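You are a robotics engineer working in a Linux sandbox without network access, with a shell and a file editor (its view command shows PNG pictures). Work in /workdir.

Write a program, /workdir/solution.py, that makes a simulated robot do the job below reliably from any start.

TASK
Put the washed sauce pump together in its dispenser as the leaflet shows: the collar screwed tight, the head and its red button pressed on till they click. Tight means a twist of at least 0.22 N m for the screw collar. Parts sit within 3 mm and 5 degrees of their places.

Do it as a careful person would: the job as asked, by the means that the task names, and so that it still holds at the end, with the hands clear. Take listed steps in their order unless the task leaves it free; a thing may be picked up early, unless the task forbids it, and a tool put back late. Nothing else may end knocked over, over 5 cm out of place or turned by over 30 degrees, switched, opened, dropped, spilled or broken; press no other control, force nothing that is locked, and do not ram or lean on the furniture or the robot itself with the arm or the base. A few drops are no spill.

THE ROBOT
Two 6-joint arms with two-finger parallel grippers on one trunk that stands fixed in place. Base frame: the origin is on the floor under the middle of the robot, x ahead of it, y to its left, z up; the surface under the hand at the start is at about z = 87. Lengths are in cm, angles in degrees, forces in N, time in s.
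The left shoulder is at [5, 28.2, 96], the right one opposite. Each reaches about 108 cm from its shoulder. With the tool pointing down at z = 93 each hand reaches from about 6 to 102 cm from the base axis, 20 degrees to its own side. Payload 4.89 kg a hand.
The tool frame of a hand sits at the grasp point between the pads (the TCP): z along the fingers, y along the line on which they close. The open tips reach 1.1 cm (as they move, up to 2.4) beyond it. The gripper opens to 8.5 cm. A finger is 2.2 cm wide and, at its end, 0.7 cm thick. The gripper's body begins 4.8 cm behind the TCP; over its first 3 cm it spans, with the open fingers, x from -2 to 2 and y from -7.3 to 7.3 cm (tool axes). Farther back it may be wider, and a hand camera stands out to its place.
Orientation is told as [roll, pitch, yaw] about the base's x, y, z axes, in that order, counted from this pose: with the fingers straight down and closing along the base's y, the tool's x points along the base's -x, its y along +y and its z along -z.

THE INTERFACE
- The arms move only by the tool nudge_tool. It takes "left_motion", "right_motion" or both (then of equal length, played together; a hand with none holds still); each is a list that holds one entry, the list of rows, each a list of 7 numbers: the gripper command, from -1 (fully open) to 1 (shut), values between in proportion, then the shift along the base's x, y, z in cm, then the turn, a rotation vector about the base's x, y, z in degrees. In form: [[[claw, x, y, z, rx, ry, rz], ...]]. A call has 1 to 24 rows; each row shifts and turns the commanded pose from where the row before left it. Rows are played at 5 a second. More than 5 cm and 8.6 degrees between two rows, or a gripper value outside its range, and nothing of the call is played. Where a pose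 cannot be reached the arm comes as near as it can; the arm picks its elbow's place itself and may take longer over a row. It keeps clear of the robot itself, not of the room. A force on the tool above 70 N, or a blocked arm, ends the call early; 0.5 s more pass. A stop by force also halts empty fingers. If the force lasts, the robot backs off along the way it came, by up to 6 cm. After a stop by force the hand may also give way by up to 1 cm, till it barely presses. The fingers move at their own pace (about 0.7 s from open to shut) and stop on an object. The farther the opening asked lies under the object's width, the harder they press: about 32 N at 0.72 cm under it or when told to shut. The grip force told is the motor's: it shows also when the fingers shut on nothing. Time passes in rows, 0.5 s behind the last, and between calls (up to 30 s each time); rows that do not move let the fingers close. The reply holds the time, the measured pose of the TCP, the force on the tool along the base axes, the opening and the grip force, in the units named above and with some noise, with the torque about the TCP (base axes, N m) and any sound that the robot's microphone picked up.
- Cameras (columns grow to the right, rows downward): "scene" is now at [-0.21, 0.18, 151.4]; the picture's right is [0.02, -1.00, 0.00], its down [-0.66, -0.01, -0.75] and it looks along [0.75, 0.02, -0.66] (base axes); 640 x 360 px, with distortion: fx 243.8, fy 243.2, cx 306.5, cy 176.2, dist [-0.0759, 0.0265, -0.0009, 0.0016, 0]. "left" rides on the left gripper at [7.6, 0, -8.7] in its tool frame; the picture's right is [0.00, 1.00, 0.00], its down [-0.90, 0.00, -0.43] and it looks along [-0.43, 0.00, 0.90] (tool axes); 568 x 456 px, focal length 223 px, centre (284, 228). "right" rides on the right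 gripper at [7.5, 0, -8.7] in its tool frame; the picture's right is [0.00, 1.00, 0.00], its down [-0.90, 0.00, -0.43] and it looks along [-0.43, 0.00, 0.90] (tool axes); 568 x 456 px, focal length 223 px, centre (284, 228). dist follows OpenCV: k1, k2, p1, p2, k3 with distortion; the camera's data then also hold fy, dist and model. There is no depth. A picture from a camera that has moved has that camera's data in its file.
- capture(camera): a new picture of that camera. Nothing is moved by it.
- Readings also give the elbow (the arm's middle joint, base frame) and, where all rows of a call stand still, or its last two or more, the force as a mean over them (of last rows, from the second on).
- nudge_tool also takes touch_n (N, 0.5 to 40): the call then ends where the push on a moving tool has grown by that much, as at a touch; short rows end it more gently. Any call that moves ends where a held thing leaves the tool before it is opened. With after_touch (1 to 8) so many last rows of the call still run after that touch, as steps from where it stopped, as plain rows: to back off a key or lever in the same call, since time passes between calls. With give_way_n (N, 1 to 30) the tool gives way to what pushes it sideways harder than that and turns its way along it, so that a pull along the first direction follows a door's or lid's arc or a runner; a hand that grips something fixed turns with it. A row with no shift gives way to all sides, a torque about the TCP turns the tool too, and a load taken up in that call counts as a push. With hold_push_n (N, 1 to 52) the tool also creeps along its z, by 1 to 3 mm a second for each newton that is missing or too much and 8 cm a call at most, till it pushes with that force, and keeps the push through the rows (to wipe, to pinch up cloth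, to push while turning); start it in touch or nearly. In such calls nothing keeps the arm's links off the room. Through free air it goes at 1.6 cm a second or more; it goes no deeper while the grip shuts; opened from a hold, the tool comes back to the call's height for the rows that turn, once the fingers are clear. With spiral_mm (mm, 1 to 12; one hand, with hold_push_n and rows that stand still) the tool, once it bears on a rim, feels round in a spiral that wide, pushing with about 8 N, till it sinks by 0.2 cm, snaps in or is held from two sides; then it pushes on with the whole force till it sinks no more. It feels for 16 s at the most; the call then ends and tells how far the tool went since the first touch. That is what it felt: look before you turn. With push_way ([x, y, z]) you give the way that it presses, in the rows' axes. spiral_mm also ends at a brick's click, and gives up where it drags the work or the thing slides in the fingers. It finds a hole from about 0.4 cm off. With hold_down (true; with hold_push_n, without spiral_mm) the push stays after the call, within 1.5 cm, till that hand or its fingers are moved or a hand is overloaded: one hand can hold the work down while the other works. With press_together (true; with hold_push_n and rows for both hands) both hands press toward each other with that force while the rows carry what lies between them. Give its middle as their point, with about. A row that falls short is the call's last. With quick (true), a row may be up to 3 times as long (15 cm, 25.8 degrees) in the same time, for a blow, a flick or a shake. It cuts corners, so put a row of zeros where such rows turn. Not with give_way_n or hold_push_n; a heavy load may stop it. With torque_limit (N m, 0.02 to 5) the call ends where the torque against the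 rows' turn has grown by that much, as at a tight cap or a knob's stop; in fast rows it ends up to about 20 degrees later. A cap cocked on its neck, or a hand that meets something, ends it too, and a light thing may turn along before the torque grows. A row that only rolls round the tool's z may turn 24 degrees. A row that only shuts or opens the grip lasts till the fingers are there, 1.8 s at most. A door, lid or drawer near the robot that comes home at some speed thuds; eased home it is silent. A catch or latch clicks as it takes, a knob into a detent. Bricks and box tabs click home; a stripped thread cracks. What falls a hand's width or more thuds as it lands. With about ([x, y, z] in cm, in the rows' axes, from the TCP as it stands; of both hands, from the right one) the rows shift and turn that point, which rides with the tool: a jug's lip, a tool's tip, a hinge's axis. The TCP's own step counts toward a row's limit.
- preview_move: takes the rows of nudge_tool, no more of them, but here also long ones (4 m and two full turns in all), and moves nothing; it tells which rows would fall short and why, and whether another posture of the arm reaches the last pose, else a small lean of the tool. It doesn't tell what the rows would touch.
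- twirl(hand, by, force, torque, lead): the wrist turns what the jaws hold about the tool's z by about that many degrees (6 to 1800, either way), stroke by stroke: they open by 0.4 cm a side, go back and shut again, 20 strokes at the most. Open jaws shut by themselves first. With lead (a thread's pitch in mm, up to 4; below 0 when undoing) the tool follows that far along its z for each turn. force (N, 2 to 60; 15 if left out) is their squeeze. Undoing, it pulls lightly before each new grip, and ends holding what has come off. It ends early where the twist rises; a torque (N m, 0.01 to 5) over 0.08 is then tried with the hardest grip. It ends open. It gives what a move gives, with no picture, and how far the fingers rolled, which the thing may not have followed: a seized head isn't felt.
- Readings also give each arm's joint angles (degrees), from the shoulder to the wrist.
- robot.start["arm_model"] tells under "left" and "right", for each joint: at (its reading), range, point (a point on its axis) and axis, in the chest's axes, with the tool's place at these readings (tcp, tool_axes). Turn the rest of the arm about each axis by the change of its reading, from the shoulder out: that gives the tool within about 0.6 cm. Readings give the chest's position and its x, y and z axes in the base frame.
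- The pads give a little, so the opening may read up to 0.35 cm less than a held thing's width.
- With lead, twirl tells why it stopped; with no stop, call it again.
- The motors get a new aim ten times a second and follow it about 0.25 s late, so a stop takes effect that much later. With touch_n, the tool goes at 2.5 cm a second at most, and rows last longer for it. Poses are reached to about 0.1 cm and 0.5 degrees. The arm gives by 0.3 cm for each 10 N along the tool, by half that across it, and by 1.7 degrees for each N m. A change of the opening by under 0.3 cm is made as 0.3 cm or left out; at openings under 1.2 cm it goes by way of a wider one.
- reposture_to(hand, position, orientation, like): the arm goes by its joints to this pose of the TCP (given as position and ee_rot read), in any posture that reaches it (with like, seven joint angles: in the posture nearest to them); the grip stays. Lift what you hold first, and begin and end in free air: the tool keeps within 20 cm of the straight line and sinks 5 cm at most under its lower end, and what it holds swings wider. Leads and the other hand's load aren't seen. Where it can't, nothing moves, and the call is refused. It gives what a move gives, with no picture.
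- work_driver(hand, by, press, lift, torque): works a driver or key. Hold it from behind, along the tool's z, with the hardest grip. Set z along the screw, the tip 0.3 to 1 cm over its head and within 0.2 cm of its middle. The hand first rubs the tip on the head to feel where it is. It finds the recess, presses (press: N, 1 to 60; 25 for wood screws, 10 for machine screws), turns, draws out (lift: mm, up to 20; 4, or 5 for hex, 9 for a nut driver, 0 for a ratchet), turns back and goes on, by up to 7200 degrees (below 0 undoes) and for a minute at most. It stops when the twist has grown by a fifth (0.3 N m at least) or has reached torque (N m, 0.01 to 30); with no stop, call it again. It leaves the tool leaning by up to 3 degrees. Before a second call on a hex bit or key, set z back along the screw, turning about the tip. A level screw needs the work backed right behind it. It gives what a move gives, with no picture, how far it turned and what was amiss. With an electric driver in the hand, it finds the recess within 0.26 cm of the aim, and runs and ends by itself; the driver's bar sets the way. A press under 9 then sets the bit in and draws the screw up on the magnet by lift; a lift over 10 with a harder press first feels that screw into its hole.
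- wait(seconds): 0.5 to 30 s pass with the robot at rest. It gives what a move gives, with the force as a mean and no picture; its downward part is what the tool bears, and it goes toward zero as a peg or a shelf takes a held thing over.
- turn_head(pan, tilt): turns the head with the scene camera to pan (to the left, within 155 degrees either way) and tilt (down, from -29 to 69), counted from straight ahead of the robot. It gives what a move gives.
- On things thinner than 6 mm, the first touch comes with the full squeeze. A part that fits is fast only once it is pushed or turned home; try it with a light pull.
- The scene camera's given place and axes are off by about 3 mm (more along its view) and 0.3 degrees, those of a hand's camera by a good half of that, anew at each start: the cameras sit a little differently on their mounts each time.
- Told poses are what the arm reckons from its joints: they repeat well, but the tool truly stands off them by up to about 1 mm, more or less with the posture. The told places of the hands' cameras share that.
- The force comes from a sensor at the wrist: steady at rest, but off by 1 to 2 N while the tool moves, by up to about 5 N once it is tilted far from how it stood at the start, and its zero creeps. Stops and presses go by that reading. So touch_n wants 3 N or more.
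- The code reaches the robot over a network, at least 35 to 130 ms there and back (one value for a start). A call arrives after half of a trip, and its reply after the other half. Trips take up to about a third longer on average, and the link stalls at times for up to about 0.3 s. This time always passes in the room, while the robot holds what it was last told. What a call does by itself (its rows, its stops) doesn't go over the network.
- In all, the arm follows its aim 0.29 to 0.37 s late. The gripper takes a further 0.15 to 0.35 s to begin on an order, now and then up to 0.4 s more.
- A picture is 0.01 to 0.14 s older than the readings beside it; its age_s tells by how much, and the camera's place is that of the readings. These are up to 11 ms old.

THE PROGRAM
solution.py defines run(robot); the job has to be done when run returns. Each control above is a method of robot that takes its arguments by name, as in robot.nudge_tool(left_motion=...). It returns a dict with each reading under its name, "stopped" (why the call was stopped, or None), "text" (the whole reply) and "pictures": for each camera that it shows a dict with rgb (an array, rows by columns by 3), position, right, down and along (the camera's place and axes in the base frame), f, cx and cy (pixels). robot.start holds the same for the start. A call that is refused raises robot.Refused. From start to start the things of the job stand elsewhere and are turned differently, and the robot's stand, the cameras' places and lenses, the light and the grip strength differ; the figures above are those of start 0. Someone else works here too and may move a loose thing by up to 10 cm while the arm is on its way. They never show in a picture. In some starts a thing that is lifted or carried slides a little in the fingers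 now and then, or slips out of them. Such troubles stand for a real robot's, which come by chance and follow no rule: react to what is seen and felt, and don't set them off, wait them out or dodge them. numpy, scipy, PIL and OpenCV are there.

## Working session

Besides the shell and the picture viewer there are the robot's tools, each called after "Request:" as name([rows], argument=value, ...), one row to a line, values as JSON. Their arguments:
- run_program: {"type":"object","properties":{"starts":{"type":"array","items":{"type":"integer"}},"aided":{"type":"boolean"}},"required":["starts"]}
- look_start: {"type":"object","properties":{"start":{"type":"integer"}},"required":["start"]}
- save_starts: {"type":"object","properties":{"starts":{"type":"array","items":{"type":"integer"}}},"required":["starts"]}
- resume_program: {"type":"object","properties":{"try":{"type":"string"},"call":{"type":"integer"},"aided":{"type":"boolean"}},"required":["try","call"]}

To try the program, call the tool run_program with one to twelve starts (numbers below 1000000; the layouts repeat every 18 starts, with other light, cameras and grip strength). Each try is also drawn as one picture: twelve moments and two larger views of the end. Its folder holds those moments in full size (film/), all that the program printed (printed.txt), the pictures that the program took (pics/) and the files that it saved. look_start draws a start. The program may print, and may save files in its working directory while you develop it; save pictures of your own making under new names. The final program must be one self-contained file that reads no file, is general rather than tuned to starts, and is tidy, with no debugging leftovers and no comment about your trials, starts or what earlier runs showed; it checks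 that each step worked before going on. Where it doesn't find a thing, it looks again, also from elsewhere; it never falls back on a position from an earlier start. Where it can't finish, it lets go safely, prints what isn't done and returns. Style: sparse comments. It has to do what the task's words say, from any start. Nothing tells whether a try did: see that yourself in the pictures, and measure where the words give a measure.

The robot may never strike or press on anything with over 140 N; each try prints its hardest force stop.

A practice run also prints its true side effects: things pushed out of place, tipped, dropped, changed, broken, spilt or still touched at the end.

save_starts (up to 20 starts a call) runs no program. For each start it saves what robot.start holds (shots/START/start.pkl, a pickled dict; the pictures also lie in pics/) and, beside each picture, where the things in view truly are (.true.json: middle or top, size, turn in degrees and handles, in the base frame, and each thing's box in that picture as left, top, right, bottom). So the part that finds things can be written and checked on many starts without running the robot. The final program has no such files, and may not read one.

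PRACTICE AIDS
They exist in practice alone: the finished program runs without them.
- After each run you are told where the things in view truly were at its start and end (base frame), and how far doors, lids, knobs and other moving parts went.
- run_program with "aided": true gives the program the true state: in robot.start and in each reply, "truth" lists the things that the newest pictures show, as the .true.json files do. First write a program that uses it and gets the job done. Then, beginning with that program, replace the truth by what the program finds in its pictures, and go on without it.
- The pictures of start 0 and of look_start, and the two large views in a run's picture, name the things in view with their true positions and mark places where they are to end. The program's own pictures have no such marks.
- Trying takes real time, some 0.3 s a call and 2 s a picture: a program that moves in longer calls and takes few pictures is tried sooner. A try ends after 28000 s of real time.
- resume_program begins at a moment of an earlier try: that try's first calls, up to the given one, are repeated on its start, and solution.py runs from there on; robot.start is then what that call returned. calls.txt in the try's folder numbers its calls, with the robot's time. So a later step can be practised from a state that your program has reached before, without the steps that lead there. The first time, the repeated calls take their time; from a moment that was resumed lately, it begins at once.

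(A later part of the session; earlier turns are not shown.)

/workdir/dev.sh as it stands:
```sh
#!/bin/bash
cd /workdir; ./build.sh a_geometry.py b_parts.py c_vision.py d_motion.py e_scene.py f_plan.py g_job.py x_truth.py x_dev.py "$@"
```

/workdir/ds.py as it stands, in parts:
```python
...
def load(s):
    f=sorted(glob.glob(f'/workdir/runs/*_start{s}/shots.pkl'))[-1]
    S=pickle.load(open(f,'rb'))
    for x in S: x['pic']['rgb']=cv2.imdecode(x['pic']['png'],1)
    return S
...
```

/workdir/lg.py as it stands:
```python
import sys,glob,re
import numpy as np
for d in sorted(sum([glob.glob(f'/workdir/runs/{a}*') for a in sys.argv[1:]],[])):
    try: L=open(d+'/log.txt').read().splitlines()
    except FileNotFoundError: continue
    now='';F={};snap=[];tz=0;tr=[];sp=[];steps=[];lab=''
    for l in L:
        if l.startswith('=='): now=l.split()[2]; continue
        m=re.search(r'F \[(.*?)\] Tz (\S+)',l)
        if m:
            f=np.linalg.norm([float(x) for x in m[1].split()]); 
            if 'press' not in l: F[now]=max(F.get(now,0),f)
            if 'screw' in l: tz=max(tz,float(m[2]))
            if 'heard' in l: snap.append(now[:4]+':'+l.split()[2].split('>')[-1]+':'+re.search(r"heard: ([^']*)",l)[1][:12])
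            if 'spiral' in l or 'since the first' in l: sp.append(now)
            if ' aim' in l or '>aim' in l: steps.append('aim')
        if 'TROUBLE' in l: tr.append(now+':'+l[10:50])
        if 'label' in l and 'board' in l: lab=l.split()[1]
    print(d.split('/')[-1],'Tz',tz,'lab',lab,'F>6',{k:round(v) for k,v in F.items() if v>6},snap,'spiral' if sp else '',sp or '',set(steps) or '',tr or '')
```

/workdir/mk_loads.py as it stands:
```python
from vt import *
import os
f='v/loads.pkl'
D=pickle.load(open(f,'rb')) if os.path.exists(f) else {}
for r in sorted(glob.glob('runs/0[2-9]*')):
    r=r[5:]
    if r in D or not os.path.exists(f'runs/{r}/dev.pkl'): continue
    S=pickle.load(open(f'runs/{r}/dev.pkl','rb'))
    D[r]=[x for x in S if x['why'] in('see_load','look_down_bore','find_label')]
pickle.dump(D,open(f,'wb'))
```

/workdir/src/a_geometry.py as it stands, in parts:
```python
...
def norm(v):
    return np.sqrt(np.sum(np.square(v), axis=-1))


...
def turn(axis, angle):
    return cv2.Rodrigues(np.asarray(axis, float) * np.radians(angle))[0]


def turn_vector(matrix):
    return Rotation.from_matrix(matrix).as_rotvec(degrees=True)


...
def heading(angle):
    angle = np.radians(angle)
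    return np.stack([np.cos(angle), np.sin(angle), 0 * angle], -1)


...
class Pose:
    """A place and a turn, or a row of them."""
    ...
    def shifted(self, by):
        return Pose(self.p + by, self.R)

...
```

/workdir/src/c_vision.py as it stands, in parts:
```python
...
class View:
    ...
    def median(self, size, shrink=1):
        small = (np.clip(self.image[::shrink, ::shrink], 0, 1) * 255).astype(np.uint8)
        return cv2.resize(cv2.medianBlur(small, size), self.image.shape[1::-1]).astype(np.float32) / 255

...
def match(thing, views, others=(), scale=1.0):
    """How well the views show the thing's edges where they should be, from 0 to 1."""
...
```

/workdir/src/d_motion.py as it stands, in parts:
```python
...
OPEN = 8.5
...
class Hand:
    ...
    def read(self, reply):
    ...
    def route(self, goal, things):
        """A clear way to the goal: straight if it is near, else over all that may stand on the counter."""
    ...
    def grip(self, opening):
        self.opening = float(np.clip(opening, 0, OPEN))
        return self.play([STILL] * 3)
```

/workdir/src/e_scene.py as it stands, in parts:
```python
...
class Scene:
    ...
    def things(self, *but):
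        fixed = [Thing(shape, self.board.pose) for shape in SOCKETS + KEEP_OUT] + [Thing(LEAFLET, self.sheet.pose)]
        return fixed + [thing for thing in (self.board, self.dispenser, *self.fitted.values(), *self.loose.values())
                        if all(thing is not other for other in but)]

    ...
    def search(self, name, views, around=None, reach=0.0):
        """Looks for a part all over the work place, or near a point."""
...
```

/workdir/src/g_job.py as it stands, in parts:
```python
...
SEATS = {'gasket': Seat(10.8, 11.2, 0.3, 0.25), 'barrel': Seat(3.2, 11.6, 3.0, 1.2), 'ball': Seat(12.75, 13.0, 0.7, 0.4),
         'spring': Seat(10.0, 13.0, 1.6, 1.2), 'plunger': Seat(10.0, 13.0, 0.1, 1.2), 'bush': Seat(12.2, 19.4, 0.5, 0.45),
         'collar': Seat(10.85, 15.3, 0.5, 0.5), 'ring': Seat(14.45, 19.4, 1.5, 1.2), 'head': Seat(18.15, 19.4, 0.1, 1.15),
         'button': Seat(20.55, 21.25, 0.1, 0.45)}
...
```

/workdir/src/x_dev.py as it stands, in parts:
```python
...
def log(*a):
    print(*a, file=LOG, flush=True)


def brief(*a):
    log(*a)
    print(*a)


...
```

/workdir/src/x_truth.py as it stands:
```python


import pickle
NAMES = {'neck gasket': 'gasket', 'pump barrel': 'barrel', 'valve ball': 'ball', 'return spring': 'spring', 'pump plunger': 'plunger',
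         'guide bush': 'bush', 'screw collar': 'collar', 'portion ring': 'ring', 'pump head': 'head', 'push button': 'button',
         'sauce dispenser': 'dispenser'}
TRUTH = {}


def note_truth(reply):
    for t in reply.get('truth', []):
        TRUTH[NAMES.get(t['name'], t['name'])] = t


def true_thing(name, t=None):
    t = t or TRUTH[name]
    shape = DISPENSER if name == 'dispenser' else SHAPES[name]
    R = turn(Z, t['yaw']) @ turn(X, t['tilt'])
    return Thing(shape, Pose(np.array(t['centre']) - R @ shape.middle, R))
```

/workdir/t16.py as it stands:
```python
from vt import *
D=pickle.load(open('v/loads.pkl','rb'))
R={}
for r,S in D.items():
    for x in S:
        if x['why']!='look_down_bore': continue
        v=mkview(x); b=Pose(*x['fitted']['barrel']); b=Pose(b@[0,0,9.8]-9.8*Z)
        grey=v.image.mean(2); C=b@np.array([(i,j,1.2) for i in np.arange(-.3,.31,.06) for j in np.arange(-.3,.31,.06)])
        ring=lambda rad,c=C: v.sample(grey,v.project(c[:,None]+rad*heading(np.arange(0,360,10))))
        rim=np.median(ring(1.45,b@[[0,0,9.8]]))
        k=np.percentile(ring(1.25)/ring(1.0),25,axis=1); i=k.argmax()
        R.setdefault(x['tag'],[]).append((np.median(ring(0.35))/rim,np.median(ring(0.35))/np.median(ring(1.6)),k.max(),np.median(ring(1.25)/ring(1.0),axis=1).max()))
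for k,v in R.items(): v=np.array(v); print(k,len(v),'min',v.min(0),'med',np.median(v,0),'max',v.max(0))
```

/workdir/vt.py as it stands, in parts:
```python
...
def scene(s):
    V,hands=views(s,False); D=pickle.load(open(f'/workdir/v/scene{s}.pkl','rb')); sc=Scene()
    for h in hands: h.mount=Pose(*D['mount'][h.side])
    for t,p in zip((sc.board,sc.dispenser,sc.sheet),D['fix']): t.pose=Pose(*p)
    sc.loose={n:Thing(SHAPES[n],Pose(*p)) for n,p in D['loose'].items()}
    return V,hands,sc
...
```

Request:
run_program(starts=[1,2,7,8,10,11,12,13,14,15,17,9], aided=true)

```text
start 1: the program ran to its end; ended at 877 s after 371 calls; force stops 0; side effects: none; picture: runs/021_start1/film.png
truly, at the start (base frame, cm): neck gasket middle [56.5, 15.5, 88.7], turned -90.0 degrees; pump barrel middle [65.0, 15.5, 92.7], turned -90.0 degrees; valve ball middle [50.3, 14.0, 88.6], turned -154.0 degrees; return spring middle [73.4, 22.9, 88.0], turned 90.0 degrees; pump plunger middle [65.0, -14.5, 92.5], turned -90.0 degrees; guide bush middle [70.4, -9.9, 88.7], turned -169.0 degrees; portion ring middle [74.5, -27.1, 87.6], turned -102.0 degrees; screw collar middle [56.5, -19.3, 90.1], turned -90.0 degrees; pump head middle [65.0, -23.7, 89.7], turned -90.0 degrees; push button middle [46.3, 1.6, 88.2], turned 103.0 degrees; sanitiser spray trigger middle [76.8, -33.7, 109.5], turned to -0.0 degrees (shut 0.0, open 20.0); sanitiser spray middle [80.0, -35.5, 100.5], turned -30.0 degrees; dish cloth middle [61.0, -54.5, 87.1], its own corners [[49.1, -42.7, 87.4], [49.1, -66.4, 87.2], [73.0, -66.4, 87.1], [73.0, -42.6, 87.3]], 100% lying open; sauce dispenser middle [56.0, -0.5, 93.4], turned -90.0 degrees; sauce pump parts board middle [59.0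, -0.5, 88.6], turned -90.0 degrees; sink plug middle [81.0, -55.5, 88.8], turned -180.0 degrees
truly, at the end (base frame, cm): pump plunger middle [56.0, -0.5, 102.5], turned -74.0 degrees; portion ring middle [55.9, -0.4, 102.9], turned -30.0 degrees; screw collar middle [56.0, -0.4, 100.0], turned -81.0 degrees; pump head middle [56.0, -3.1, 107.5], turned -90.0 degrees; push button middle [55.9, -0.5, 109.0], turned 110.0 degrees; dish cloth middle [61.0, -54.5, 87.1], its own corners [[49.1, -42.7, 87.4], [49.1, -66.4, 87.2], [73.0, -66.4, 87.1], [73.0, -42.6, 87.3]], 100% lying open; dinner plate middle [61.0, 60.5, 88.2], turned -180.0 degrees; sanitiser spray trigger middle [76.8, -33.7, 109.5], turned to -0.0 degrees (shut 0.0, open 20.0)
truly, parts that move: sanitiser spray trigger turns from 0 (shut) to 20 (open) degrees: -0 at the start, -0 to -0 on the way, -0 at the end
button: it is no longer where it was seen
  (call 334)

start 2: the program ran to its end; ended at 814 s after 361 calls; force stops 0; side effects: none; picture: runs/021_start2/film.png
truly, at the start (base frame, cm): neck gasket middle [56.5, 5.5, 88.7], turned -90.0 degrees; pump barrel middle [65.0, 5.5, 92.7], turned -90.0 degrees; valve ball middle [69.7, 15.5, 88.6], turned -134.0 degrees; return spring middle [51.8, 14.0, 90.0], turned -130.0 degrees; pump plunger middle [65.0, -24.5, 92.5], turned -90.0 degrees; guide bush middle [68.5, -13.3, 88.7], turned 129.0 degrees; portion ring middle [72.4, -37.0, 87.6], turned 149.0 degrees; screw collar middle [58.1, -27.6, 90.1], turned -13.0 degrees; pump head middle [65.0, -33.7, 89.7], turned -90.0 degrees; push button middle [71.5, 0.3, 88.3], turned -21.0 degrees; sauce dispenser middle [56.0, -10.5, 93.4], turned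 -90.0 degrees; sanitiser spray trigger middle [76.8, -43.7, 109.5], turned to -0.0 degrees (shut 0.0, open 20.0); striped glass cloth middle [86.6, 29.8, 120.9], its own corners [[96.2, 33.3, 118.6], [91.8, 19.4, 119.2], [91.7, 20.2, 121.6], [73.7, 40.9, 122.2]], 25% lying open; sauce pump parts board middle [59.0, -10.5, 88.6], turned -90.0 degrees; sauce pump leaflet middle [86.4, 0.9, 100.3], turned -94.0 degrees
truly, at the end (base frame, cm): portion ring middle [56.0, -10.6, 102.9], turned 168.0 degrees; screw collar middle [56.0, -10.5, 100.0], turned -1.0 degrees; pump head middle [56.0, -13.2, 107.5], turned -89.0 degrees; push button middle [56.0, -10.6, 109.0], turned -60.0 degrees; dinner plate middle [61.0, 50.5, 88.2], turned -180.0 degrees; sanitiser spray trigger middle [76.8, -43.7, 109.5], turned to -0.0 degrees (shut 0.0, open 20.0); dish cloth middle [61.0, -64.5, 87.1], its own corners [[49.1, -52.7, 87.4], [49.1, -76.4, 87.2], [73.0, -76.4, 87.1], [73.0, -52.6, 87.3]], 100% lying open
truly, parts that move: sanitiser spray trigger turns from 0 (shut) to 20 (open) degrees: -0 at the start, -0 to -0 on the way, -0 at the end; detergent pump head slides from 0 (shut) to 18 (open) mm: -0 at the start, -0 to -0 on the way, -0 at the end
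collar: it is no longer where it was seen
  (call 191)

start 7: the program ran to its end; ended at 802 s after 343 calls; force stops 0; side effects: none; picture: runs/021_start7/film.png
truly, at the start (base frame, cm): neck gasket middle [56.5, 5.5, 88.7], turned -90.0 degrees; pump barrel middle [63.2, 2.8, 92.7], turned 105.0 degrees; valve ball middle [57.4, 16.6, 88.6], turned -31.0 degrees; return spring middle [48.9, 2.5, 90.0], turned -112.0 degrees; pump plunger middle [65.0, -24.5, 92.5], turned -90.0 degrees; guide bush middle [69.5, -5.1, 88.7], turned -18.0 degrees; portion ring middle [71.5, -36.5, 88.2], turned 13.0 degrees; screw collar middle [74.8, -29.2, 89.3], turned -168.0 degrees; pump head middle [49.4, -22.7, 89.3], turned 103.0 degrees; push button middle [46.5, -5.2, 88.3], turned 62.0 degrees; sanitiser spray trigger middle [76.8, -43.7, 109.5], turned to -0.0 degrees (shut 0.0, open 20.0); sauce dispenser middle [56.0, -10.5, 93.4], turned -90.0 degrees; sanitiser spray middle [80.0, -45.5, 100.5], turned -30.0 degrees; sauce pump parts board middle [59.0, -10.5, 88.6], turned -90.0 degrees; dish cloth middle [61.0, -64.5, 87.1], its own corners [[49.1, -52.7, 87.4], [49.1, -76.4, 87.2], [73.0, -76.4, 87.1], [73.0, -52.6, 87.3]], 100% lying open
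truly, at the end (base frame, cm): pump barrel middle [56.0, -10.5, 95.9], turned 102.0 degrees; valve ball middle [56.0, -10.5, 92.2], turned 22.0 degrees; return spring middle [56.0, -10.5, 95.5], turned -112.0 degrees; pump plunger middle [56.0, -10.5, 102.5], turned -86.0 degrees; guide bush middle [56.1, -10.5, 100.9], turned -43.0 degrees; portion ring middle [56.1, -10.5, 102.9], turned 54.0 degrees; screw collar middle [56.0, -10.5, 100.0], turned -163.0 degrees; pump head middle [56.0, -13.1, 107.5], turned -91.0 degrees; push button middle [56.0, -10.5, 109.0], turned 59.0 degrees; dinner plate middle [61.0, 50.5, 88.2], turned -180.0 degrees; sanitiser spray trigger middle [76.8, -43.7, 109.5], turned to -0.0 degrees (shut 0.0, open 20.0); dish cloth middle [61.0, -64.5, 87.1], its own corners [[49.1, -52.7, 87.4], [49.1, -76.4, 87.2], [73.0, -76.4, 87.1], [73.0, -52.6, 87.3]], 100% lying open
truly, parts that move: sanitiser spray trigger turns from 0 (shut) to 20 (open) degrees: -0 at the start, -0 to -0 on the way, -0 at the end

start 8: the program ran to its end; ended at 782 s after 344 calls; force stops 0; side effects: none; picture: runs/021_start8/film.png
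truly, at the start (base frame, cm): neck gasket middle [56.5, 15.5, 88.7], turned -90.0 degrees; pump barrel middle [65.8, 8.4, 92.7], turned -79.0 degrees; valve ball middle [69.3, 21.1, 88.6], turned 14.0 degrees; return spring middle [68.7, 13.6, 90.0], turned 174.0 degrees; pump plunger middle [65.0, -14.5, 92.5], turned -90.0 degrees; guide bush middle [70.5, -20.2, 88.7], turned 75.0 degrees; portion ring middle [67.9, -33.6, 87.6], turned -86.0 degrees; screw collar middle [70.4, -9.8, 90.1], turned 86.0 degrees; pump head middle [53.3, -18.0, 89.3], turned -22.0 degrees; push button middle [46.2, -2.1, 88.2], turned 156.0 degrees; sauce dispenser middle [56.0, -0.5, 93.4], turned -90.0 degrees; sanitiser spray middle [80.0, -35.5, 100.5], turned -30.0 degrees; sauce pump parts board middle [59.0, -0.5, 88.6], turned -90.0 degrees; dish cloth middle [61.0, -54.5, 87.1], its own corners [[49.1, -42.7, 87.4], [49.1, -66.4, 87.2], [73.0, -66.4, 87.1], [73.0, -42.6, 87.3]], 100% lying open
truly, at the end (base frame, cm): pump barrel middle [56.0, -0.5, 95.9], turned -90.0 degrees; valve ball middle [55.9, -0.5, 92.2], turned 26.0 degrees; return spring middle [56.0, -0.5, 95.5], turned 163.0 degrees; pump plunger middle [56.0, -0.5, 102.5], turned -73.0 degrees; guide bush middle [56.0, -0.5, 100.9], turned 100.0 degrees; portion ring middle [55.9, -0.5, 102.9], turned -56.0 degrees; screw collar middle [56.0, -0.5, 100.0], turned 82.0 degrees; pump head middle [55.9, -3.2, 107.5], turned -92.0 degrees; push button middle [55.9, -0.5, 109.0], turned 173.0 degrees; dish cloth middle [61.0, -54.5, 87.1], its own corners [[49.1, -42.7, 87.4], [49.1, -66.4, 87.2], [73.0, -66.4, 87.1], [73.0, -42.6, 87.3]], 100% lying open; dinner plate middle [61.0, 60.5, 88.2], turned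 -180.0 degrees; sanitiser spray trigger middle [76.8, -33.7, 109.5], turned to -0.0 degrees (shut 0.0, open 20.0)
truly, parts that move: sanitiser spray trigger turns from 0 (shut) to 20 (open) degrees: -0 at the start, -0 to -0 on the way, -0 at the end; detergent pump head slides from 0 (shut) to 18 (open) mm: -0 at the start, -0 to -0 on the way, -0 at the end

start 10: the program ran to its end; ended at 785 s after 344 calls; force stops 0; side effects: none; picture: runs/021_start10/film.png
truly, at the start (base frame, cm): neck gasket middle [66.5, 5.5, 88.7], turned -90.0 degrees; pump barrel middle [75.0, 5.5, 92.7], turned -90.0 degrees; valve ball middle [68.2, 11.6, 88.6], turned 104.0 degrees; return spring middle [61.7, 7.6, 90.0], turned 170.0 degrees; pump plunger middle [75.0, -24.5, 92.5], turned -90.0 degrees; guide bush middle [76.7, -2.9, 88.7], turned 59.0 degrees; portion ring middle [66.5, -36.7, 88.4], turned -90.0 degrees; screw collar middle [77.8, -11.1, 90.1], turned -129.0 degrees; pump head middle [79.3, -34.5, 89.3], turned -35.0 degrees; push button middle [60.5, -0.5, 88.5], turned -90.0 degrees; sanitiser spray trigger middle [86.8, -43.7, 109.5], turned to -0.0 degrees (shut 0.0, open 20.0); dish cloth middle [71.0, -64.5, 87.1], its own corners [[59.1, -52.7, 87.4], [59.1, -76.4, 87.2], [83.0, -76.4, 87.1], [83.0, -52.6, 87.3]], 100% lying open; sanitiser spray middle [90.0, -45.5, 100.5], turned -30.0 degrees; sauce dispenser middle [66.0, -10.5, 93.4], turned -90.0 degrees
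truly, at the end (base frame, cm): pump barrel middle [65.9, -10.5, 95.9], turned -97.0 degrees; valve ball middle [65.9, -10.5, 92.2], turned 77.0 degrees; return spring middle [65.9, -10.5, 95.5], turned 156.0 degrees; pump plunger middle [66.0, -10.5, 102.5], turned -74.0 degrees; guide bush middle [66.0, -10.5, 100.9], turned 0.0 degrees; portion ring middle [66.0, -10.5, 102.9], turned -62.0 degrees; screw collar middle [66.0, -10.5, 100.0], turned -147.0 degrees; pump head middle [65.9, -13.2, 107.5], turned -91.0 degrees; push button middle [65.9, -10.5, 109.0], turned -43.0 degrees
truly, parts that move: sanitiser spray trigger turns from 0 (shut) to 20 (open) degrees: -0 at the start, -0 to -0 on the way, -0 at the end; detergent pump head slides from 0 (shut) to 18 (open) mm: -0 at the start, -0 to -0 on the way, -0 at the end

start 11: the program ran to its end; ended at 814 s after 357 calls; force stops 0; side effects: none; picture: runs/021_start11/film.png
truly, at the start (base frame, cm): neck gasket middle [61.5, 15.5, 88.7], turned -90.0 degrees; pump barrel middle [68.3, 12.5, 92.7], turned -32.0 degrees; valve ball middle [59.7, 30.7, 87.8], turned -53.0 degrees; return spring middle [55.8, 17.9, 90.0], turned -143.0 degrees; pump plunger middle [70.0, -14.5, 92.5], turned -90.0 degrees; guide bush middle [79.6, -17.1, 87.9], turned 10.0 degrees; portion ring middle [70.6, -34.0, 87.6], turned -32.0 degrees; screw collar middle [61.5, -19.3, 90.1], turned -90.0 degrees; pump head middle [74.9, -23.2, 89.2], turned -4.0 degrees; push button middle [54.1, 8.4, 88.5], turned 14.0 degrees; sanitiser spray middle [85.0, -35.5, 100.5], turned -30.0 degrees; sauce dispenser middle [61.0, -0.5, 93.4], turned -90.0 degrees; dish cloth middle [66.0, -54.5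, 87.1], its own corners [[54.1, -42.7, 87.4], [54.1, -66.4, 87.2], [77.9, -66.4, 87.1], [77.9, -42.6, 87.3]], 100% lying open; sauce pump parts board middle [64.0, -0.5, 88.6], turned -90.0 degrees; steel scourer middle [90.0, -17.5, 89.1]; detergent pump head middle [97.5, -17.5, 134.3], slid to -0.0 (shut 0.0, open 1.8)
truly, at the end (base frame, cm): portion ring middle [61.1, -0.5, 102.9], turned 5.0 degrees; screw collar middle [61.0, -0.5, 100.0], turned -79.0 degrees; pump head middle [61.1, -3.2, 107.5], turned -90.0 degrees; push button middle [61.0, -0.5, 109.0], turned 2.0 degrees; dish cloth middle [66.0, -54.5, 87.1], its own corners [[54.1, -42.7, 87.4], [54.1, -66.4, 87.2], [77.9, -66.4, 87.1], [77.9, -42.6, 87.3]], 100% lying open; dinner plate middle [66.0, 60.5, 88.2], turned 180.0 degrees
truly, parts that move: detergent pump head slides from 0 (shut) to 18 (open) mm: -0 at the start, -0 to -0 on the way, -0 at the end; sanitiser spray trigger turns from 0 (shut) to 20 (open) degrees: -0 at the start, -0 to -0 on the way, -0 at the end

start 12: the program ran to its end; ended at 830 s after 372 calls; force stops 0; side effects: none; picture: runs/021_start12/film.png
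truly, at the start (base frame, cm): neck gasket middle [56.5, 20.5, 88.7], turned -90.0 degrees; pump barrel middle [65.0, 20.5, 92.7], turned -90.0 degrees; valve ball middle [69.5, 26.0, 88.6], turned -163.0 degrees; return spring middle [62.3, 29.5, 90.0], turned -164.0 degrees; pump plunger middle [65.0, -9.5, 92.5], turned -90.0 degrees; guide bush middle [67.7, -4.5, 88.7], turned 23.0 degrees; portion ring middle [63.3, -29.7, 87.6], turned 45.0 degrees; screw collar middle [72.0, -12.1, 89.9], turned -173.0 degrees; pump head middle [47.1, -10.1, 89.3], turned 126.0 degrees; push button middle [66.7, 14.0, 88.5], turned -132.0 degrees; sauce dispenser middle [56.0, 4.5, 93.4], turned -90.0 degrees; sauce pump parts board middle [59.0, 4.5, 88.6], turned -90.0 degrees; sauce pump leaflet middle [84.7, 15.2, 100.3], turned -84.0 degrees; sanitiser spray trigger middle [76.8, -28.7, 109.5], turned to -0.0 degrees (shut 0.0, open 20.0); striped glass cloth middle [86.6, 44.8, 120.9], its own corners [[96.2, 48.3, 118.6], [91.8, 34.4, 119.2], [91.7, 35.2, 121.6], [73.7, 55.9, 122.2]], 25% lying open
truly, at the end (base frame, cm): portion ring middle [56.1, 4.5, 102.9], turned 76.0 degrees; screw collar middle [56.0, 4.5, 100.0], turned -160.0 degrees; pump head middle [56.1, 1.8, 107.5], turned -91.0 degrees; push button middle [56.1, 4.5, 109.0], turned -148.0 degrees; dish cloth middle [61.0, -49.5, 87.1], its own corners [[49.1, -37.7, 87.4], [49.1, -61.4, 87.2], [73.0, -61.4, 87.1], [73.0, -37.6, 87.3]], 100% lying open; dinner plate middle [61.0, 65.5, 88.2], turned -180.0 degrees; sanitiser spray trigger middle [76.8, -28.7, 109.5], turned to -0.0 degrees (shut 0.0, open 20.0)
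truly, parts that move: sanitiser spray trigger turns from 0 (shut) to 20 (open) degrees: -0 at the start, -0 to -0 on the way, -0 at the end; detergent pump head slides from 0 (shut) to 18 (open) mm: -0 at the start, -0 to -0 on the way, -0 at the end
bush: it slipped out of the fingers
  (call 172)

start 13: the program ran to its end; ended at 828 s after 355 calls; force stops 0; side effects: none; picture: runs/021_start13/film.png
truly, at the start (base frame, cm): neck gasket middle [66.5, 25.5, 88.7], turned -90.0 degrees; pump barrel middle [75.0, 25.5, 92.7], turned -90.0 degrees; valve ball middle [84.7, 28.3, 87.8], turned 62.0 degrees; return spring middle [79.3, 36.1, 90.0], turned -47.0 degrees; pump plunger middle [75.0, -4.5, 92.5], turned -90.0 degrees; guide bush middle [80.0, -1.6, 88.7], turned -99.0 degrees; portion ring middle [74.6, -28.4, 87.6], turned -16.0 degrees; screw collar middle [66.8, -1.5, 90.1], turned -20.0 degrees; pump head middle [83.4, -12.6, 88.5], turned 75.0 degrees; push button middle [60.5, 19.5, 88.5], turned -90.0 degrees; sanitiser spray trigger middle [86.8, -23.7, 109.5], turned to -0.0 degrees (shut 0.0, open 20.0); sauce dispenser middle [66.0, 9.5, 93.4], turned -90.0 degrees; dish cloth middle [71.0, -44.5, 87.1], its own corners [[59.1, -32.7, 87.4], [59.1, -56.4, 87.2], [82.9, -56.4, 87.1], [82.9, -32.6, 87.3]], 100% lying open; sanitiser spray middle [90.0, -25.5, 100.5], turned -30.0 degrees; sauce pump parts board middle [69.0, 9.5, 88.6], turned -90.0 degrees
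truly, at the end (base frame, cm): pump plunger middle [66.1, 9.4, 102.5], turned -73.0 degrees; portion ring middle [66.1, 9.5, 102.9], turned 13.0 degrees; screw collar middle [66.0, 9.4, 100.0], turned -72.0 degrees; pump head middle [66.1, 6.8, 107.5], turned -90.0 degrees; push button middle [66.1, 9.4, 109.0], turned -76.0 degrees
truly, parts that move: sanitiser spray trigger turns from 0 (shut) to 20 (open) degrees: -0 at the start, -0 to -0 on the way, -0 at the end; detergent pump head slides from 0 (shut) to 18 (open) mm: -0 at the start, -0 to -0 on the way, -0 at the end

start 14: the program ran to its end; ended at 786 s after 353 calls; force stops 0; side effects: none; picture: runs/021_start14/film.png
truly, at the start (base frame, cm): neck gasket middle [56.5, 15.5, 88.7], turned -90.0 degrees; pump barrel middle [65.9, 3.1, 92.7], turned 83.0 degrees; valve ball middle [47.4, 19.8, 88.6], turned 163.0 degrees; return spring middle [61.4, 21.6, 90.0], turned -147.0 degrees; pump plunger middle [65.0, -14.5, 92.5], turned -90.0 degrees; guide bush middle [73.9, -7.2, 87.9], turned -15.0 degrees; portion ring middle [62.2, -34.2, 87.6], turned 139.0 degrees; screw collar middle [57.4, -17.7, 90.1], turned -173.0 degrees; pump head middle [75.3, -24.5, 88.8], turned 9.0 degrees; push button middle [53.8, 9.1, 88.5], turned 44.0 degrees; sanitiser spray trigger middle [76.8, -33.7, 109.5], turned to -0.0 degrees (shut 0.0, open 20.0); sauce dispenser middle [56.0, -0.5, 93.4], turned -90.0 degrees; sanitiser spray middle [80.0, -35.5, 100.5], turned -30.0 degrees; sauce pump parts board middle [59.0, -0.5, 88.6], turned -90.0 degrees; striped glass cloth middle [86.6, 39.8, 120.9], its own corners [[96.3, 43.2, 118.6], [91.8, 29.4, 119.2], [91.8, 30.2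, 121.6], [73.7, 50.9, 122.2]], 25% lying open; dish cloth middle [61.0, -54.5, 87.1], its own corners [[49.1, -42.7, 87.4], [49.1, -66.4, 87.2], [72.9, -66.4, 87.1], [72.9, -42.6, 87.3]], 100% lying open
truly, at the end (base frame, cm): portion ring middle [56.1, -0.6, 102.9], turned -178.0 degrees; screw collar middle [56.1, -0.5, 100.0], turned -164.0 degrees; pump head middle [56.2, -3.2, 107.5], turned -88.0 degrees; push button middle [56.1, -0.5, 109.0], turned 84.0 degrees; dish cloth middle [61.0, -54.5, 87.1], its own corners [[49.1, -42.7, 87.4], [49.1, -66.4, 87.2], [72.9, -66.4, 87.1], [72.9, -42.6, 87.3]], 100% lying open; dinner plate middle [61.0, 60.5, 88.2], turned 180.0 degrees; sanitiser spray trigger middle [76.8, -33.7, 109.5], turned to -0.0 degrees (shut 0.0, open 20.0)
truly, parts that move: sanitiser spray trigger turns from 0 (shut) to 20 (open) degrees: -0 at the start, -0 to -0 on the way, -0 at the end; detergent pump head slides from 0 (shut) to 18 (open) mm: -0 at the start, -0 to -0 on the way, -0 at the end

start 15: the program ran to its end; ended at 862 s after 358 calls; force stops 0; side effects: none; picture: runs/021_start15/film.png
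truly, at the start (base frame, cm): neck gasket middle [56.5, 15.5, 88.7], turned -90.0 degrees; pump barrel middle [65.0, 15.5, 92.7], turned -90.0 degrees; valve ball middle [69.7, 24.4, 88.6], turned 146.0 degrees; return spring middle [43.7, 16.0, 88.0], turned 90.0 degrees; pump plunger middle [65.0, -14.5, 92.5], turned -90.0 degrees; guide bush middle [54.6, -9.7, 88.7], turned -100.0 degrees; portion ring middle [67.8, -33.1, 87.6], turned -77.0 degrees; screw collar middle [56.5, -19.3, 90.1], turned -90.0 degrees; pump head middle [66.6, -23.8, 89.3], turned 23.0 degrees; push button middle [48.4, 9.8, 88.5], turned -107.0 degrees; sanitiser spray trigger middle [76.8, -33.7, 109.5], turned to -0.0 degrees (shut 0.0, open 20.0); sauce dispenser middle [56.0, -0.5, 93.4], turned -90.0 degrees; sauce pump parts board middle [59.0, -0.5, 88.6], turned -90.0 degrees; striped glass cloth middle [86.6, 39.8, 120.9], its own corners [[96.2, 43.3, 118.6], [91.8, 29.4, 119.2], [91.7, 30.2, 121.6], [73.7, 50.9, 122.2]], 25% lying open; sauce pump leaflet middle [85.3, 8.6, 100.3], turned -89.0 degrees; sanitiser spray middle [80.0, -35.5, 100.5], turned -30.0 degrees
truly, at the end (base frame, cm): portion ring middle [55.9, -0.5, 102.9], turned -42.0 degrees; screw collar middle [56.0, -0.5, 100.0], turned -81.0 degrees; pump head middle [55.9, -3.1, 107.5], turned -90.0 degrees; push button middle [55.8, -0.4, 109.0], turned -121.0 degrees; dish cloth middle [61.0, -54.5, 87.1], its own corners [[49.1, -42.7, 87.4], [49.1, -66.4, 87.2], [73.0, -66.4, 87.1], [73.0, -42.6, 87.3]], 100% lying open; dinner plate middle [61.0, 60.5, 88.2], turned -180.0 degrees; sanitiser spray trigger middle [76.8, -33.7, 109.5], turned to -0.0 degrees (shut 0.0, open 20.0)
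truly, parts that move: sanitiser spray trigger turns from 0 (shut) to 20 (open) degrees: -0 at the start, -0 to -0 on the way, -0 at the end

start 17: the program ran to its end; ended at 792 s after 349 calls; force stops 0; side effects: none; picture: runs/021_start17/film.png
truly, at the start (base frame, cm): neck gasket middle [61.5, 15.5, 88.7], turned -90.0 degrees; pump barrel middle [69.9, 12.0, 92.7], turned -123.0 degrees; valve ball middle [68.9, 20.1, 88.6], turned 99.0 degrees; return spring middle [52.5, 26.7, 90.0], turned -121.0 degrees; pump plunger middle [70.0, -14.5, 92.5], turned -90.0 degrees; guide bush middle [61.5, -11.5, 88.8], turned -90.0 degrees; portion ring middle [70.3, -29.3, 88.4], turned -48.0 degrees; screw collar middle [71.9, -2.4, 90.1], turned -100.0 degrees; pump head middle [52.9, -15.8, 89.3], turned -87.0 degrees; push button middle [58.2, 9.6, 88.5], turned -174.0 degrees; sauce dispenser middle [61.0, -0.5, 93.4], turned -90.0 degrees; sauce pump parts board middle [64.0, -0.5, 88.6], turned -90.0 degrees; sauce pump leaflet middle [89.5, 8.6, 100.3], turned -87.0 degrees; sanitiser spray trigger middle [81.8, -33.7, 109.5], turned to -0.0 degrees (shut 0.0, open 20.0)
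truly, at the end (base frame, cm): portion ring middle [60.9, -0.5, 102.9], turned -13.0 degrees; screw collar middle [61.0, -0.5, 100.0], turned -100.0 degrees; pump head middle [60.9, -3.2, 107.5], turned -89.0 degrees; push button middle [60.9, -0.5, 109.0], turned -148.0 degrees; dish cloth middle [66.0, -54.5, 87.1], its own corners [[54.1, -42.7, 87.4], [54.1, -66.4, 87.2], [77.9, -66.4, 87.1], [77.9, -42.6, 87.3]], 100% lying open; dinner plate middle [66.0, 60.5, 88.2], turned 180.0 degrees
truly, parts that move: sanitiser spray trigger turns from 0 (shut) to 20 (open) degrees: -0 at the start, -0 to -0 on the way, -0 at the end; detergent pump head slides from 0 (shut) to 18 (open) mm: -0 at the start, -0 to -0 on the way, -0 at the end

start 9: the program ran to its end; ended at 844 s after 368 calls; force stops 0; side effects: none; picture: runs/021_start9/film.png
truly, at the start (base frame, cm): neck gasket middle [56.5, 20.5, 88.7], turned -90.0 degrees; pump barrel middle [65.0, 20.5, 92.7], turned -90.0 degrees; valve ball middle [61.0, 29.7, 88.6], turned -9.0 degrees; return spring middle [69.7, 17.8, 90.0], turned 6.0 degrees; pump plunger middle [65.0, -9.5, 92.5], turned -90.0 degrees; guide bush middle [69.8, 2.0, 88.7], turned -91.0 degrees; portion ring middle [62.5, -29.2, 87.6], turned -136.0 degrees; screw collar middle [58.2, -16.1, 90.1], turned -161.0 degrees; pump head middle [47.9, -10.9, 89.3], turned 84.0 degrees; push button middle [48.9, 17.1, 88.5], turned 158.0 degrees; sauce dispenser middle [56.0, 4.5, 93.4], turned -90.0 degrees; striped glass cloth middle [86.6, 44.8, 120.9], its own corners [[96.2, 48.3, 118.6], [91.8, 34.4, 119.2], [91.7, 35.2, 121.6], [73.7, 55.9, 122.2]], 25% lying open; sanitiser spray trigger middle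 [76.8, -28.7, 109.5], turned to -0.0 degrees (shut 0.0, open 20.0); sauce pump parts board middle [59.0, 4.5, 88.6], turned -90.0 degrees; sauce pump leaflet middle [84.5, 14.7, 100.3], turned -87.0 degrees
truly, at the end (base frame, cm): pump plunger middle [56.0, 4.5, 102.5], turned -75.0 degrees; portion ring middle [56.0, 4.5, 102.9], turned -100.0 degrees; screw collar middle [56.0, 4.6, 100.0], turned -164.0 degrees; pump head middle [56.0, 1.9, 107.5], turned -90.0 degrees; push button middle [56.0, 4.5, 109.0], turned 143.0 degrees; dish cloth middle [61.0, -49.5, 87.1], its own corners [[49.1, -37.7, 87.4], [49.1, -61.4, 87.2], [73.0, -61.4, 87.1], [73.0, -37.6, 87.3]], 100% lying open; dinner plate middle [61.0, 65.5, 88.2], turned -180.0 degrees; sanitiser spray trigger middle [76.8, -28.7, 109.5], turned to -0.0 degrees (shut 0.0, open 20.0)
truly, parts that move: sanitiser spray trigger turns from 0 (shut) to 20 (open) degrees: -0 at the start, -0 to -0 on the way, -0 at the end
```

```bash
cd /workdir; python3 lg.py 021 | sed "s/'head:press_held:snap', 'butt:press_held:snap'/both/"; python3 mk_loads.py; python3 t16.py; grep -c "put_on" runs/021*/log.txt | tr '\n' ' '; grep -h "^SLID" runs/021*/log.txt | cut -c1-140; grep -h "sits head" runs/021*/log.txt | cut -c1-120
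```

```text
021_start1 Tz 0.39 lab 179.9139355451494 F>6 {} ['ball:grip:thud', both]    ['button:it is no longer where it was seen']
021_start10 Tz 0.44 lab 179.95850078334374 F>6 {} ['ball:grip:thud', both]    
021_start11 Tz 0.42 lab 179.9591107814115 F>6 {} ['ball:grip:thud', both]    
021_start12 Tz 0.44 lab 179.99860758593087 F>6 {'collar': 7} ['bush:go:thud', both]    ['bush:it slipped out of the fingers']
021_start13 Tz 0.34 lab -179.98271209778437 F>6 {} [both]    
021_start14 Tz 0.45 lab 179.9430611267029 F>6 {} ['ball:grip:thud', both]    
021_start15 Tz 0.44 lab -179.95791890261663 F>6 {} ['ball:grip:thud', both]    
021_start17 Tz 0.36 lab 179.81467159247654 F>6 {} ['ball:grip:thud', both]    
021_start2 Tz 0.38 lab -179.8770064553323 F>6 {} [both]    ['collar:it is no longer where it was seen']
021_start7 Tz 0.44 lab -179.9446459474137 F>6 {} ['ball:grip:thud', both]    
021_start8 Tz 0.38 lab 179.87716440103188 F>6 {} [both]    
021_start9 Tz 0.51 lab 179.8664087313367 F>6 {} ['ball:grip:thud', both]    
barrel 6 min [0.03 0.05 2.75 2.98] med [0.04 0.07 3.21 3.67] max [0.04 0.09 4.27 5.64]
ball 18 min [0.16 0.33 2.49 2.7 ] med [0.22 0.46 3.83 4.6 ] max [0.31 0.56 6.12 8.12]
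spring 18 min [0.16 0.33 1.13 1.47] med [0.23 0.47 1.46 1.77] max [0.33 0.59 1.8  2.01]
runs/021_start1/log.txt:41 runs/021_start10/log.txt:41 runs/021_start11/log.txt:41 runs/021_start12/log.txt:41 runs/021_start13/log.txt:41 runs/021_start14/log.txt:41 runs/021_start15/log.txt:41 runs/021_start17/log.txt:41 runs/021_start2/log.txt:41 runs/021_start7/log.txt:41 runs/021_start8/log.txt:41 runs/021_start9/log.txt:41   sits head True [-0.06 -0.02 -0.03] tilt 2.5 yaw -89.5 | true [ -0.1  -2.7 107.5] tilt 2 yaw -90.0
  sits head True [-0.07 -0.06 -0.07] tilt 2.7 yaw -91.3 | true [ -0.1  -2.7 107.5] tilt 2 yaw -91.0
  sits head True [ 0.   -0.11 -0.06] tilt 0.5 yaw -89.9 | true [  0.   -2.7 107.5] tilt 1 yaw -90.0
  sits head True [ 0.05 -0.01 -0.04] tilt 0.8 yaw -90.5 | true [  0.1  -2.7 107.4] tilt 2 yaw -91.0
  sits head True [ 0.01  0.01 -0.05] tilt 1.1 yaw -90.3 | true [  0.1  -2.6 107.4] tilt 2 yaw -90.0
  sits head True [ 0.02 -0.07 -0.03] tilt 1.9 yaw -88.6 | true [  0.1  -2.7 107.6] tilt 1 yaw -89.0
  sits head True [-0.13 -0.03 -0.08] tilt 1.3 yaw -89.6 | true [ -0.1  -2.6 107.5] tilt 1 yaw -90.0
  sits head True [-0.08 -0.06 -0.08] tilt 1.2 yaw -89.4 | true [ -0.1  -2.7 107.5] tilt 1 yaw -89.0
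  sits head True [-0.04 -0.15  0.  ] tilt 1.3 yaw -89.0 | true [  0.1  -2.7 107.5] tilt 1 yaw -89.0
  sits head True [-0.03  0.   -0.03] tilt 1.4 yaw -90.9 | true [  0.   -2.7 107.4] tilt 2 yaw -91.0
  sits head True [-0.04 -0.07 -0.02] tilt 2.9 yaw -91.7 | true [ -0.1  -2.6 107.6] tilt 2 yaw -92.0
  sits head True [-0.04 -0.05 -0.05] tilt 1.1 yaw -89.5 | true [  0.   -2.7 107.5] tilt 0 yaw -90.0
```

```bash
cd /workdir; cat > t17.py <<'E'
import glob,re,sys,collections
import numpy as np
S=collections.defaultdict(list);T=collections.defaultdict(list);E=collections.defaultdict(list)
for f in sorted(sum([glob.glob(f'runs/{a}*/log.txt') for a in sys.argv[1:]],[])):
    for l in open(f):
        m=re.match(r'  (search|track) (\w+) .*(True|False) (?:\[.*?\] (\S+))?',l)
        if m:
            if m[3]=='False': print(f,l[:80].strip()); continue
            (S if m[1]=='search' else T)[m[2]].append(float(m[4]))
            e=re.search(r'err \[(.*?)\]',l)
            if e:
                e=np.linalg.norm([float(x) for x in e[1].split()])
                if e>(0.5 if m[1]=='search' else 0.28): print(f,l.strip())
for k in S: print(k,'search',np.round(sorted(S[k])[:4],2),np.median(S[k]),'track',np.round(sorted(T[k])[:4],2),np.median(T[k]))
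E
python3 t17.py 020 021; grep -B3 -A12 TROUBLE runs/021_start12/log.txt | cut -c1-200;  grep -B4 -A8 TROUBLE runs/021_start2/log.txt | cut -c1-200
```

```text
gasket search [0.55 0.62 0.62 0.62] 0.68 track [0.55 0.59 0.59 0.62] 0.635
bush search [0.47 0.52 0.55 0.59] 0.66 track [0.43 0.48 0.48 0.49] 0.535
ring search [0.51 0.59 0.62 0.64] 0.6799999999999999 track [0.54 0.56 0.57 0.6 ] 0.64
button search [0.59 0.66 0.66 0.66] 0.71 track [0.68 0.68 0.71 0.72] 0.74
plunger search [0.49 0.49 0.5  0.51] 0.55 track [0.49 0.55 0.55 0.57] 0.58
collar search [0.53 0.53 0.54 0.57] 0.65 track [0.41 0.43 0.43 0.44] 0.5
barrel search [0.6  0.62 0.63 0.63] 0.7 track [0.6  0.61 0.63 0.63] 0.68
head search [0.5  0.52 0.52 0.57] 0.665 track [0.51 0.61 0.63 0.66] 0.71
spring search [0.27 0.32 0.34 0.36] 0.41000000000000003 track [0.25 0.28 0.3  0.32] 0.355
ball search [0.25 0.27 0.29 0.3 ] 0.345 track [0.18 0.2  0.2  0.24] 0.28500000000000003
      170 t390 pick_up>grip r [67.77 -4.46 91.08] [-0.  0. -8.] w 3.2 F [0.  0.3 0.8] Tz 0.0  
      171 t392 fit>pick_up r [67.79 -4.45 95.08] [ 0.  0. -8.] w 3.2 F [-0.1  0.4  0.4] Tz -0.01  
      172 t394 line_up>go r [ 58.76  -0.5  112.94] [-0.  0. 15.] w 2.37 F [0.5 0.8 0.4] Tz 0.01 stopped in row 11 (right hand): the held thing left the tool; the commanded pose is now the measured one
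  TROUBLE it slipped out of the fingers
  RECOVER bush  172
      173 t396 let_go>grip r [ 58.8   -0.5  112.94] [-0.  0. 15.] w 3.26 F [0.7 0.6 0.6] Tz -0.01  
      174 t398 recover>let_go r [ 58.81  -0.49 117.4 ] [-0.  0. 15.] w 3.26 F [0.3 0.7 0.2] Tz -0.01  
      175 t402 circle>go r [ 58.77  -0.49 111.  ] [ -0.   0. -88.] w 8.48 F [-0.1  0.3  0.5] Tz 0.01  
      177 t406 circle>go r [ 58.77  -0.49 111.03] [ 0.  0. 27.] w 8.48 F [0.4 1.  0.4] Tz 0.0  
      179 t411 circle>go r [ 58.78  -0.49 110.97] [  0.  -0. 142.] w 8.48 F [-0.2  0.6  0.4] Tz 0.0  
  search bush [ 58.76  -0.5  112.94] True [60.59 -3.65 88.7 ] 0.7 err [ 0.09 -0.05  0.  ] tilt 0.0/0
  plan bush right cost 0.20 final True lean 0/0 open 5.20 hold [0.  0.  3.3]
      181 t413 circle>go r [60.57 -3.67 98.7 ] [ -0.   0. 139.] w 8.48 F [0.  1.1 0.7] Tz 0.0  
      183 t418 circle>go r [ 60.56  -6.75 101.74] [ 0. -0. 21.] w 8.48 F [-0.2  1.   0.3] Tz -0.01  
      185 t423 circle>go r [60.59 -6.57 98.71] [  0.   0. -94.] w 8.48 F [0.5 1.1 1.1] Tz 0.0  
  track bush True [60.58 -3.64 88.7 ] 0.55 err [ 0.08 -0.04  0.  ] tilt 0.0/0
      186 t433 circle>go r [ 58.16 -27.71 100.12] [  0.   0. 116.] w 8.47 F [0.4 0.3 0.8] Tz -0.01  
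      188 t438 circle>go r [ 58.14 -27.71 100.1 ] [ 0. -0.  1.] w 8.47 F [0.4 0.2 0. ] Tz -0.02  
      190 t442 circle>go r [ 58.17 -27.73 100.12] [  -0.   -0. -114.] w 8.47 F [ 0.  -0.3  0.8] Tz -0.01  
  track collar None None None 
  TROUBLE it is no longer where it was seen
  RECOVER collar  191
      192 t444 let_go>grip r [ 58.17 -27.72 100.12] [  -0.   -0. -114.] w 8.47 F [-0.1 -0.4  0.7] Tz -0.01  
      193 t446 recover>let_go r [ 58.13 -27.71 104.64] [  -0.   -0. -114.] w 8.47 F [1.1 0.5 0.5] Tz -0.01  
      194 t448 circle>go r [ 58.15 -27.62 110.97] [  -0.   -0. -114.] w 8.47 F [ 0.3 -0.3 -0.1] Tz -0.01  
      196 t452 circle>go r [ 58.16 -27.62 111.  ] [0. 0. 1.] w 8.47 F [0.7 1.  0.6] Tz -0.01  
      198 t457 circle>go r [ 58.17 -27.65 111.  ] [  0.  -0. 116.] w 8.47 F [0.1 0.  1.9] Tz 0.0  
  search collar [ 58.15 -27.67  90.05] True [ 51.81 -34.73  90.05] 0.64 err [ 0.01 -0.13 -0.05] tilt 0.0/0
  plan collar right cost 0.01 final True lean 0/0 open 7.50 hold [0.   0.   4.81]
```

```bash
cd /workdir; cat > src/x_fault.py <<'E'


class FaultJob(DevJob):
    def __init__(self, robot):
        super().__init__(robot)
        self.rng = np.random.default_rng([SEED, int(abs(robot.start['left_position'][0]) * 1000 + abs(robot.start['right_position'][1]) * 77)])
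        self.drops = {n for n in SEATS if self.rng.random() < P_DROP.get(n, P_DROP['*'])}
        self.skews = {n for n in SEATS if self.rng.random() < P_SKEW and n != 'ball'}
        self.no_press = self.rng.random() < P_PRESS
        self.yaw_off = self.rng.choice([-1, 1]) * self.rng.uniform(5, 15) * (self.rng.random() < P_PRESS)
        log('FAULTS', self.drops, self.skews, self.no_press, self.yaw_off)

    def travel(self, hand, pose):
        if hand.load and self.now in self.drops:
            self.drops.discard(self.now)
            poses = hand.route(pose, self.scene.things())
            k = int(self.rng.integers(0, min(len(poses), 20)))
            poses = poses[:k + 3]
            claw = lambda w: float(np.clip(1 - 2 * w / OPEN, -1, 1))
            rows = [[claw(hand.opening if i < k else hand.width + 0.8), *map(float, b.p - a.p), *map(float, turn_vector(b.R @ a.R.T))]
                    for i, (a, b) in enumerate(zip([hand.pose] + poses, poses))]
            rows.append([claw(hand.width + 0.8)] + [0.0] * 6)
            hand.read(self.robot.nudge_tool(**{hand.side + '_motion': [rows]}))
            brief('DROP', self.now, 'call', self.robot.calls, (hand.pose.p - self.scene.dispenser.pose.p).round())
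            hand.grip(hand.opening)
        super().travel(hand, pose)

    def line_up(self, hand, name):
        entry, goal = super().line_up(hand, name)
        if name in self.skews:
            self.skews.discard(name)
            off = self.rng.uniform(0.25, 0.45) * heading(self.rng.uniform(0, 360))
            log('SKEW', name, off)
            hand.load.pose = hand.load.pose.shifted(off @ hand.pose.R)
        if name == 'head' and self.yaw_off:
            entry, goal = [p @ Pose(R=turn(Z, self.yaw_off)) for p in (entry, goal)]
        return entry, goal

    def press_held(self, hand, goal):
        if not self.no_press:
            super().press_held(hand, goal)


DevJob = FaultJob
E
cat > src/x_cfg.py <<'E'
SEED = 1
P_DROP = {'*': 0.6, 'ball': 0.0}
P_SKEW = 0.0
P_PRESS = 0.6
E
./dev.sh x_fault.py x_cfg.py
```

```text
(no output)
```

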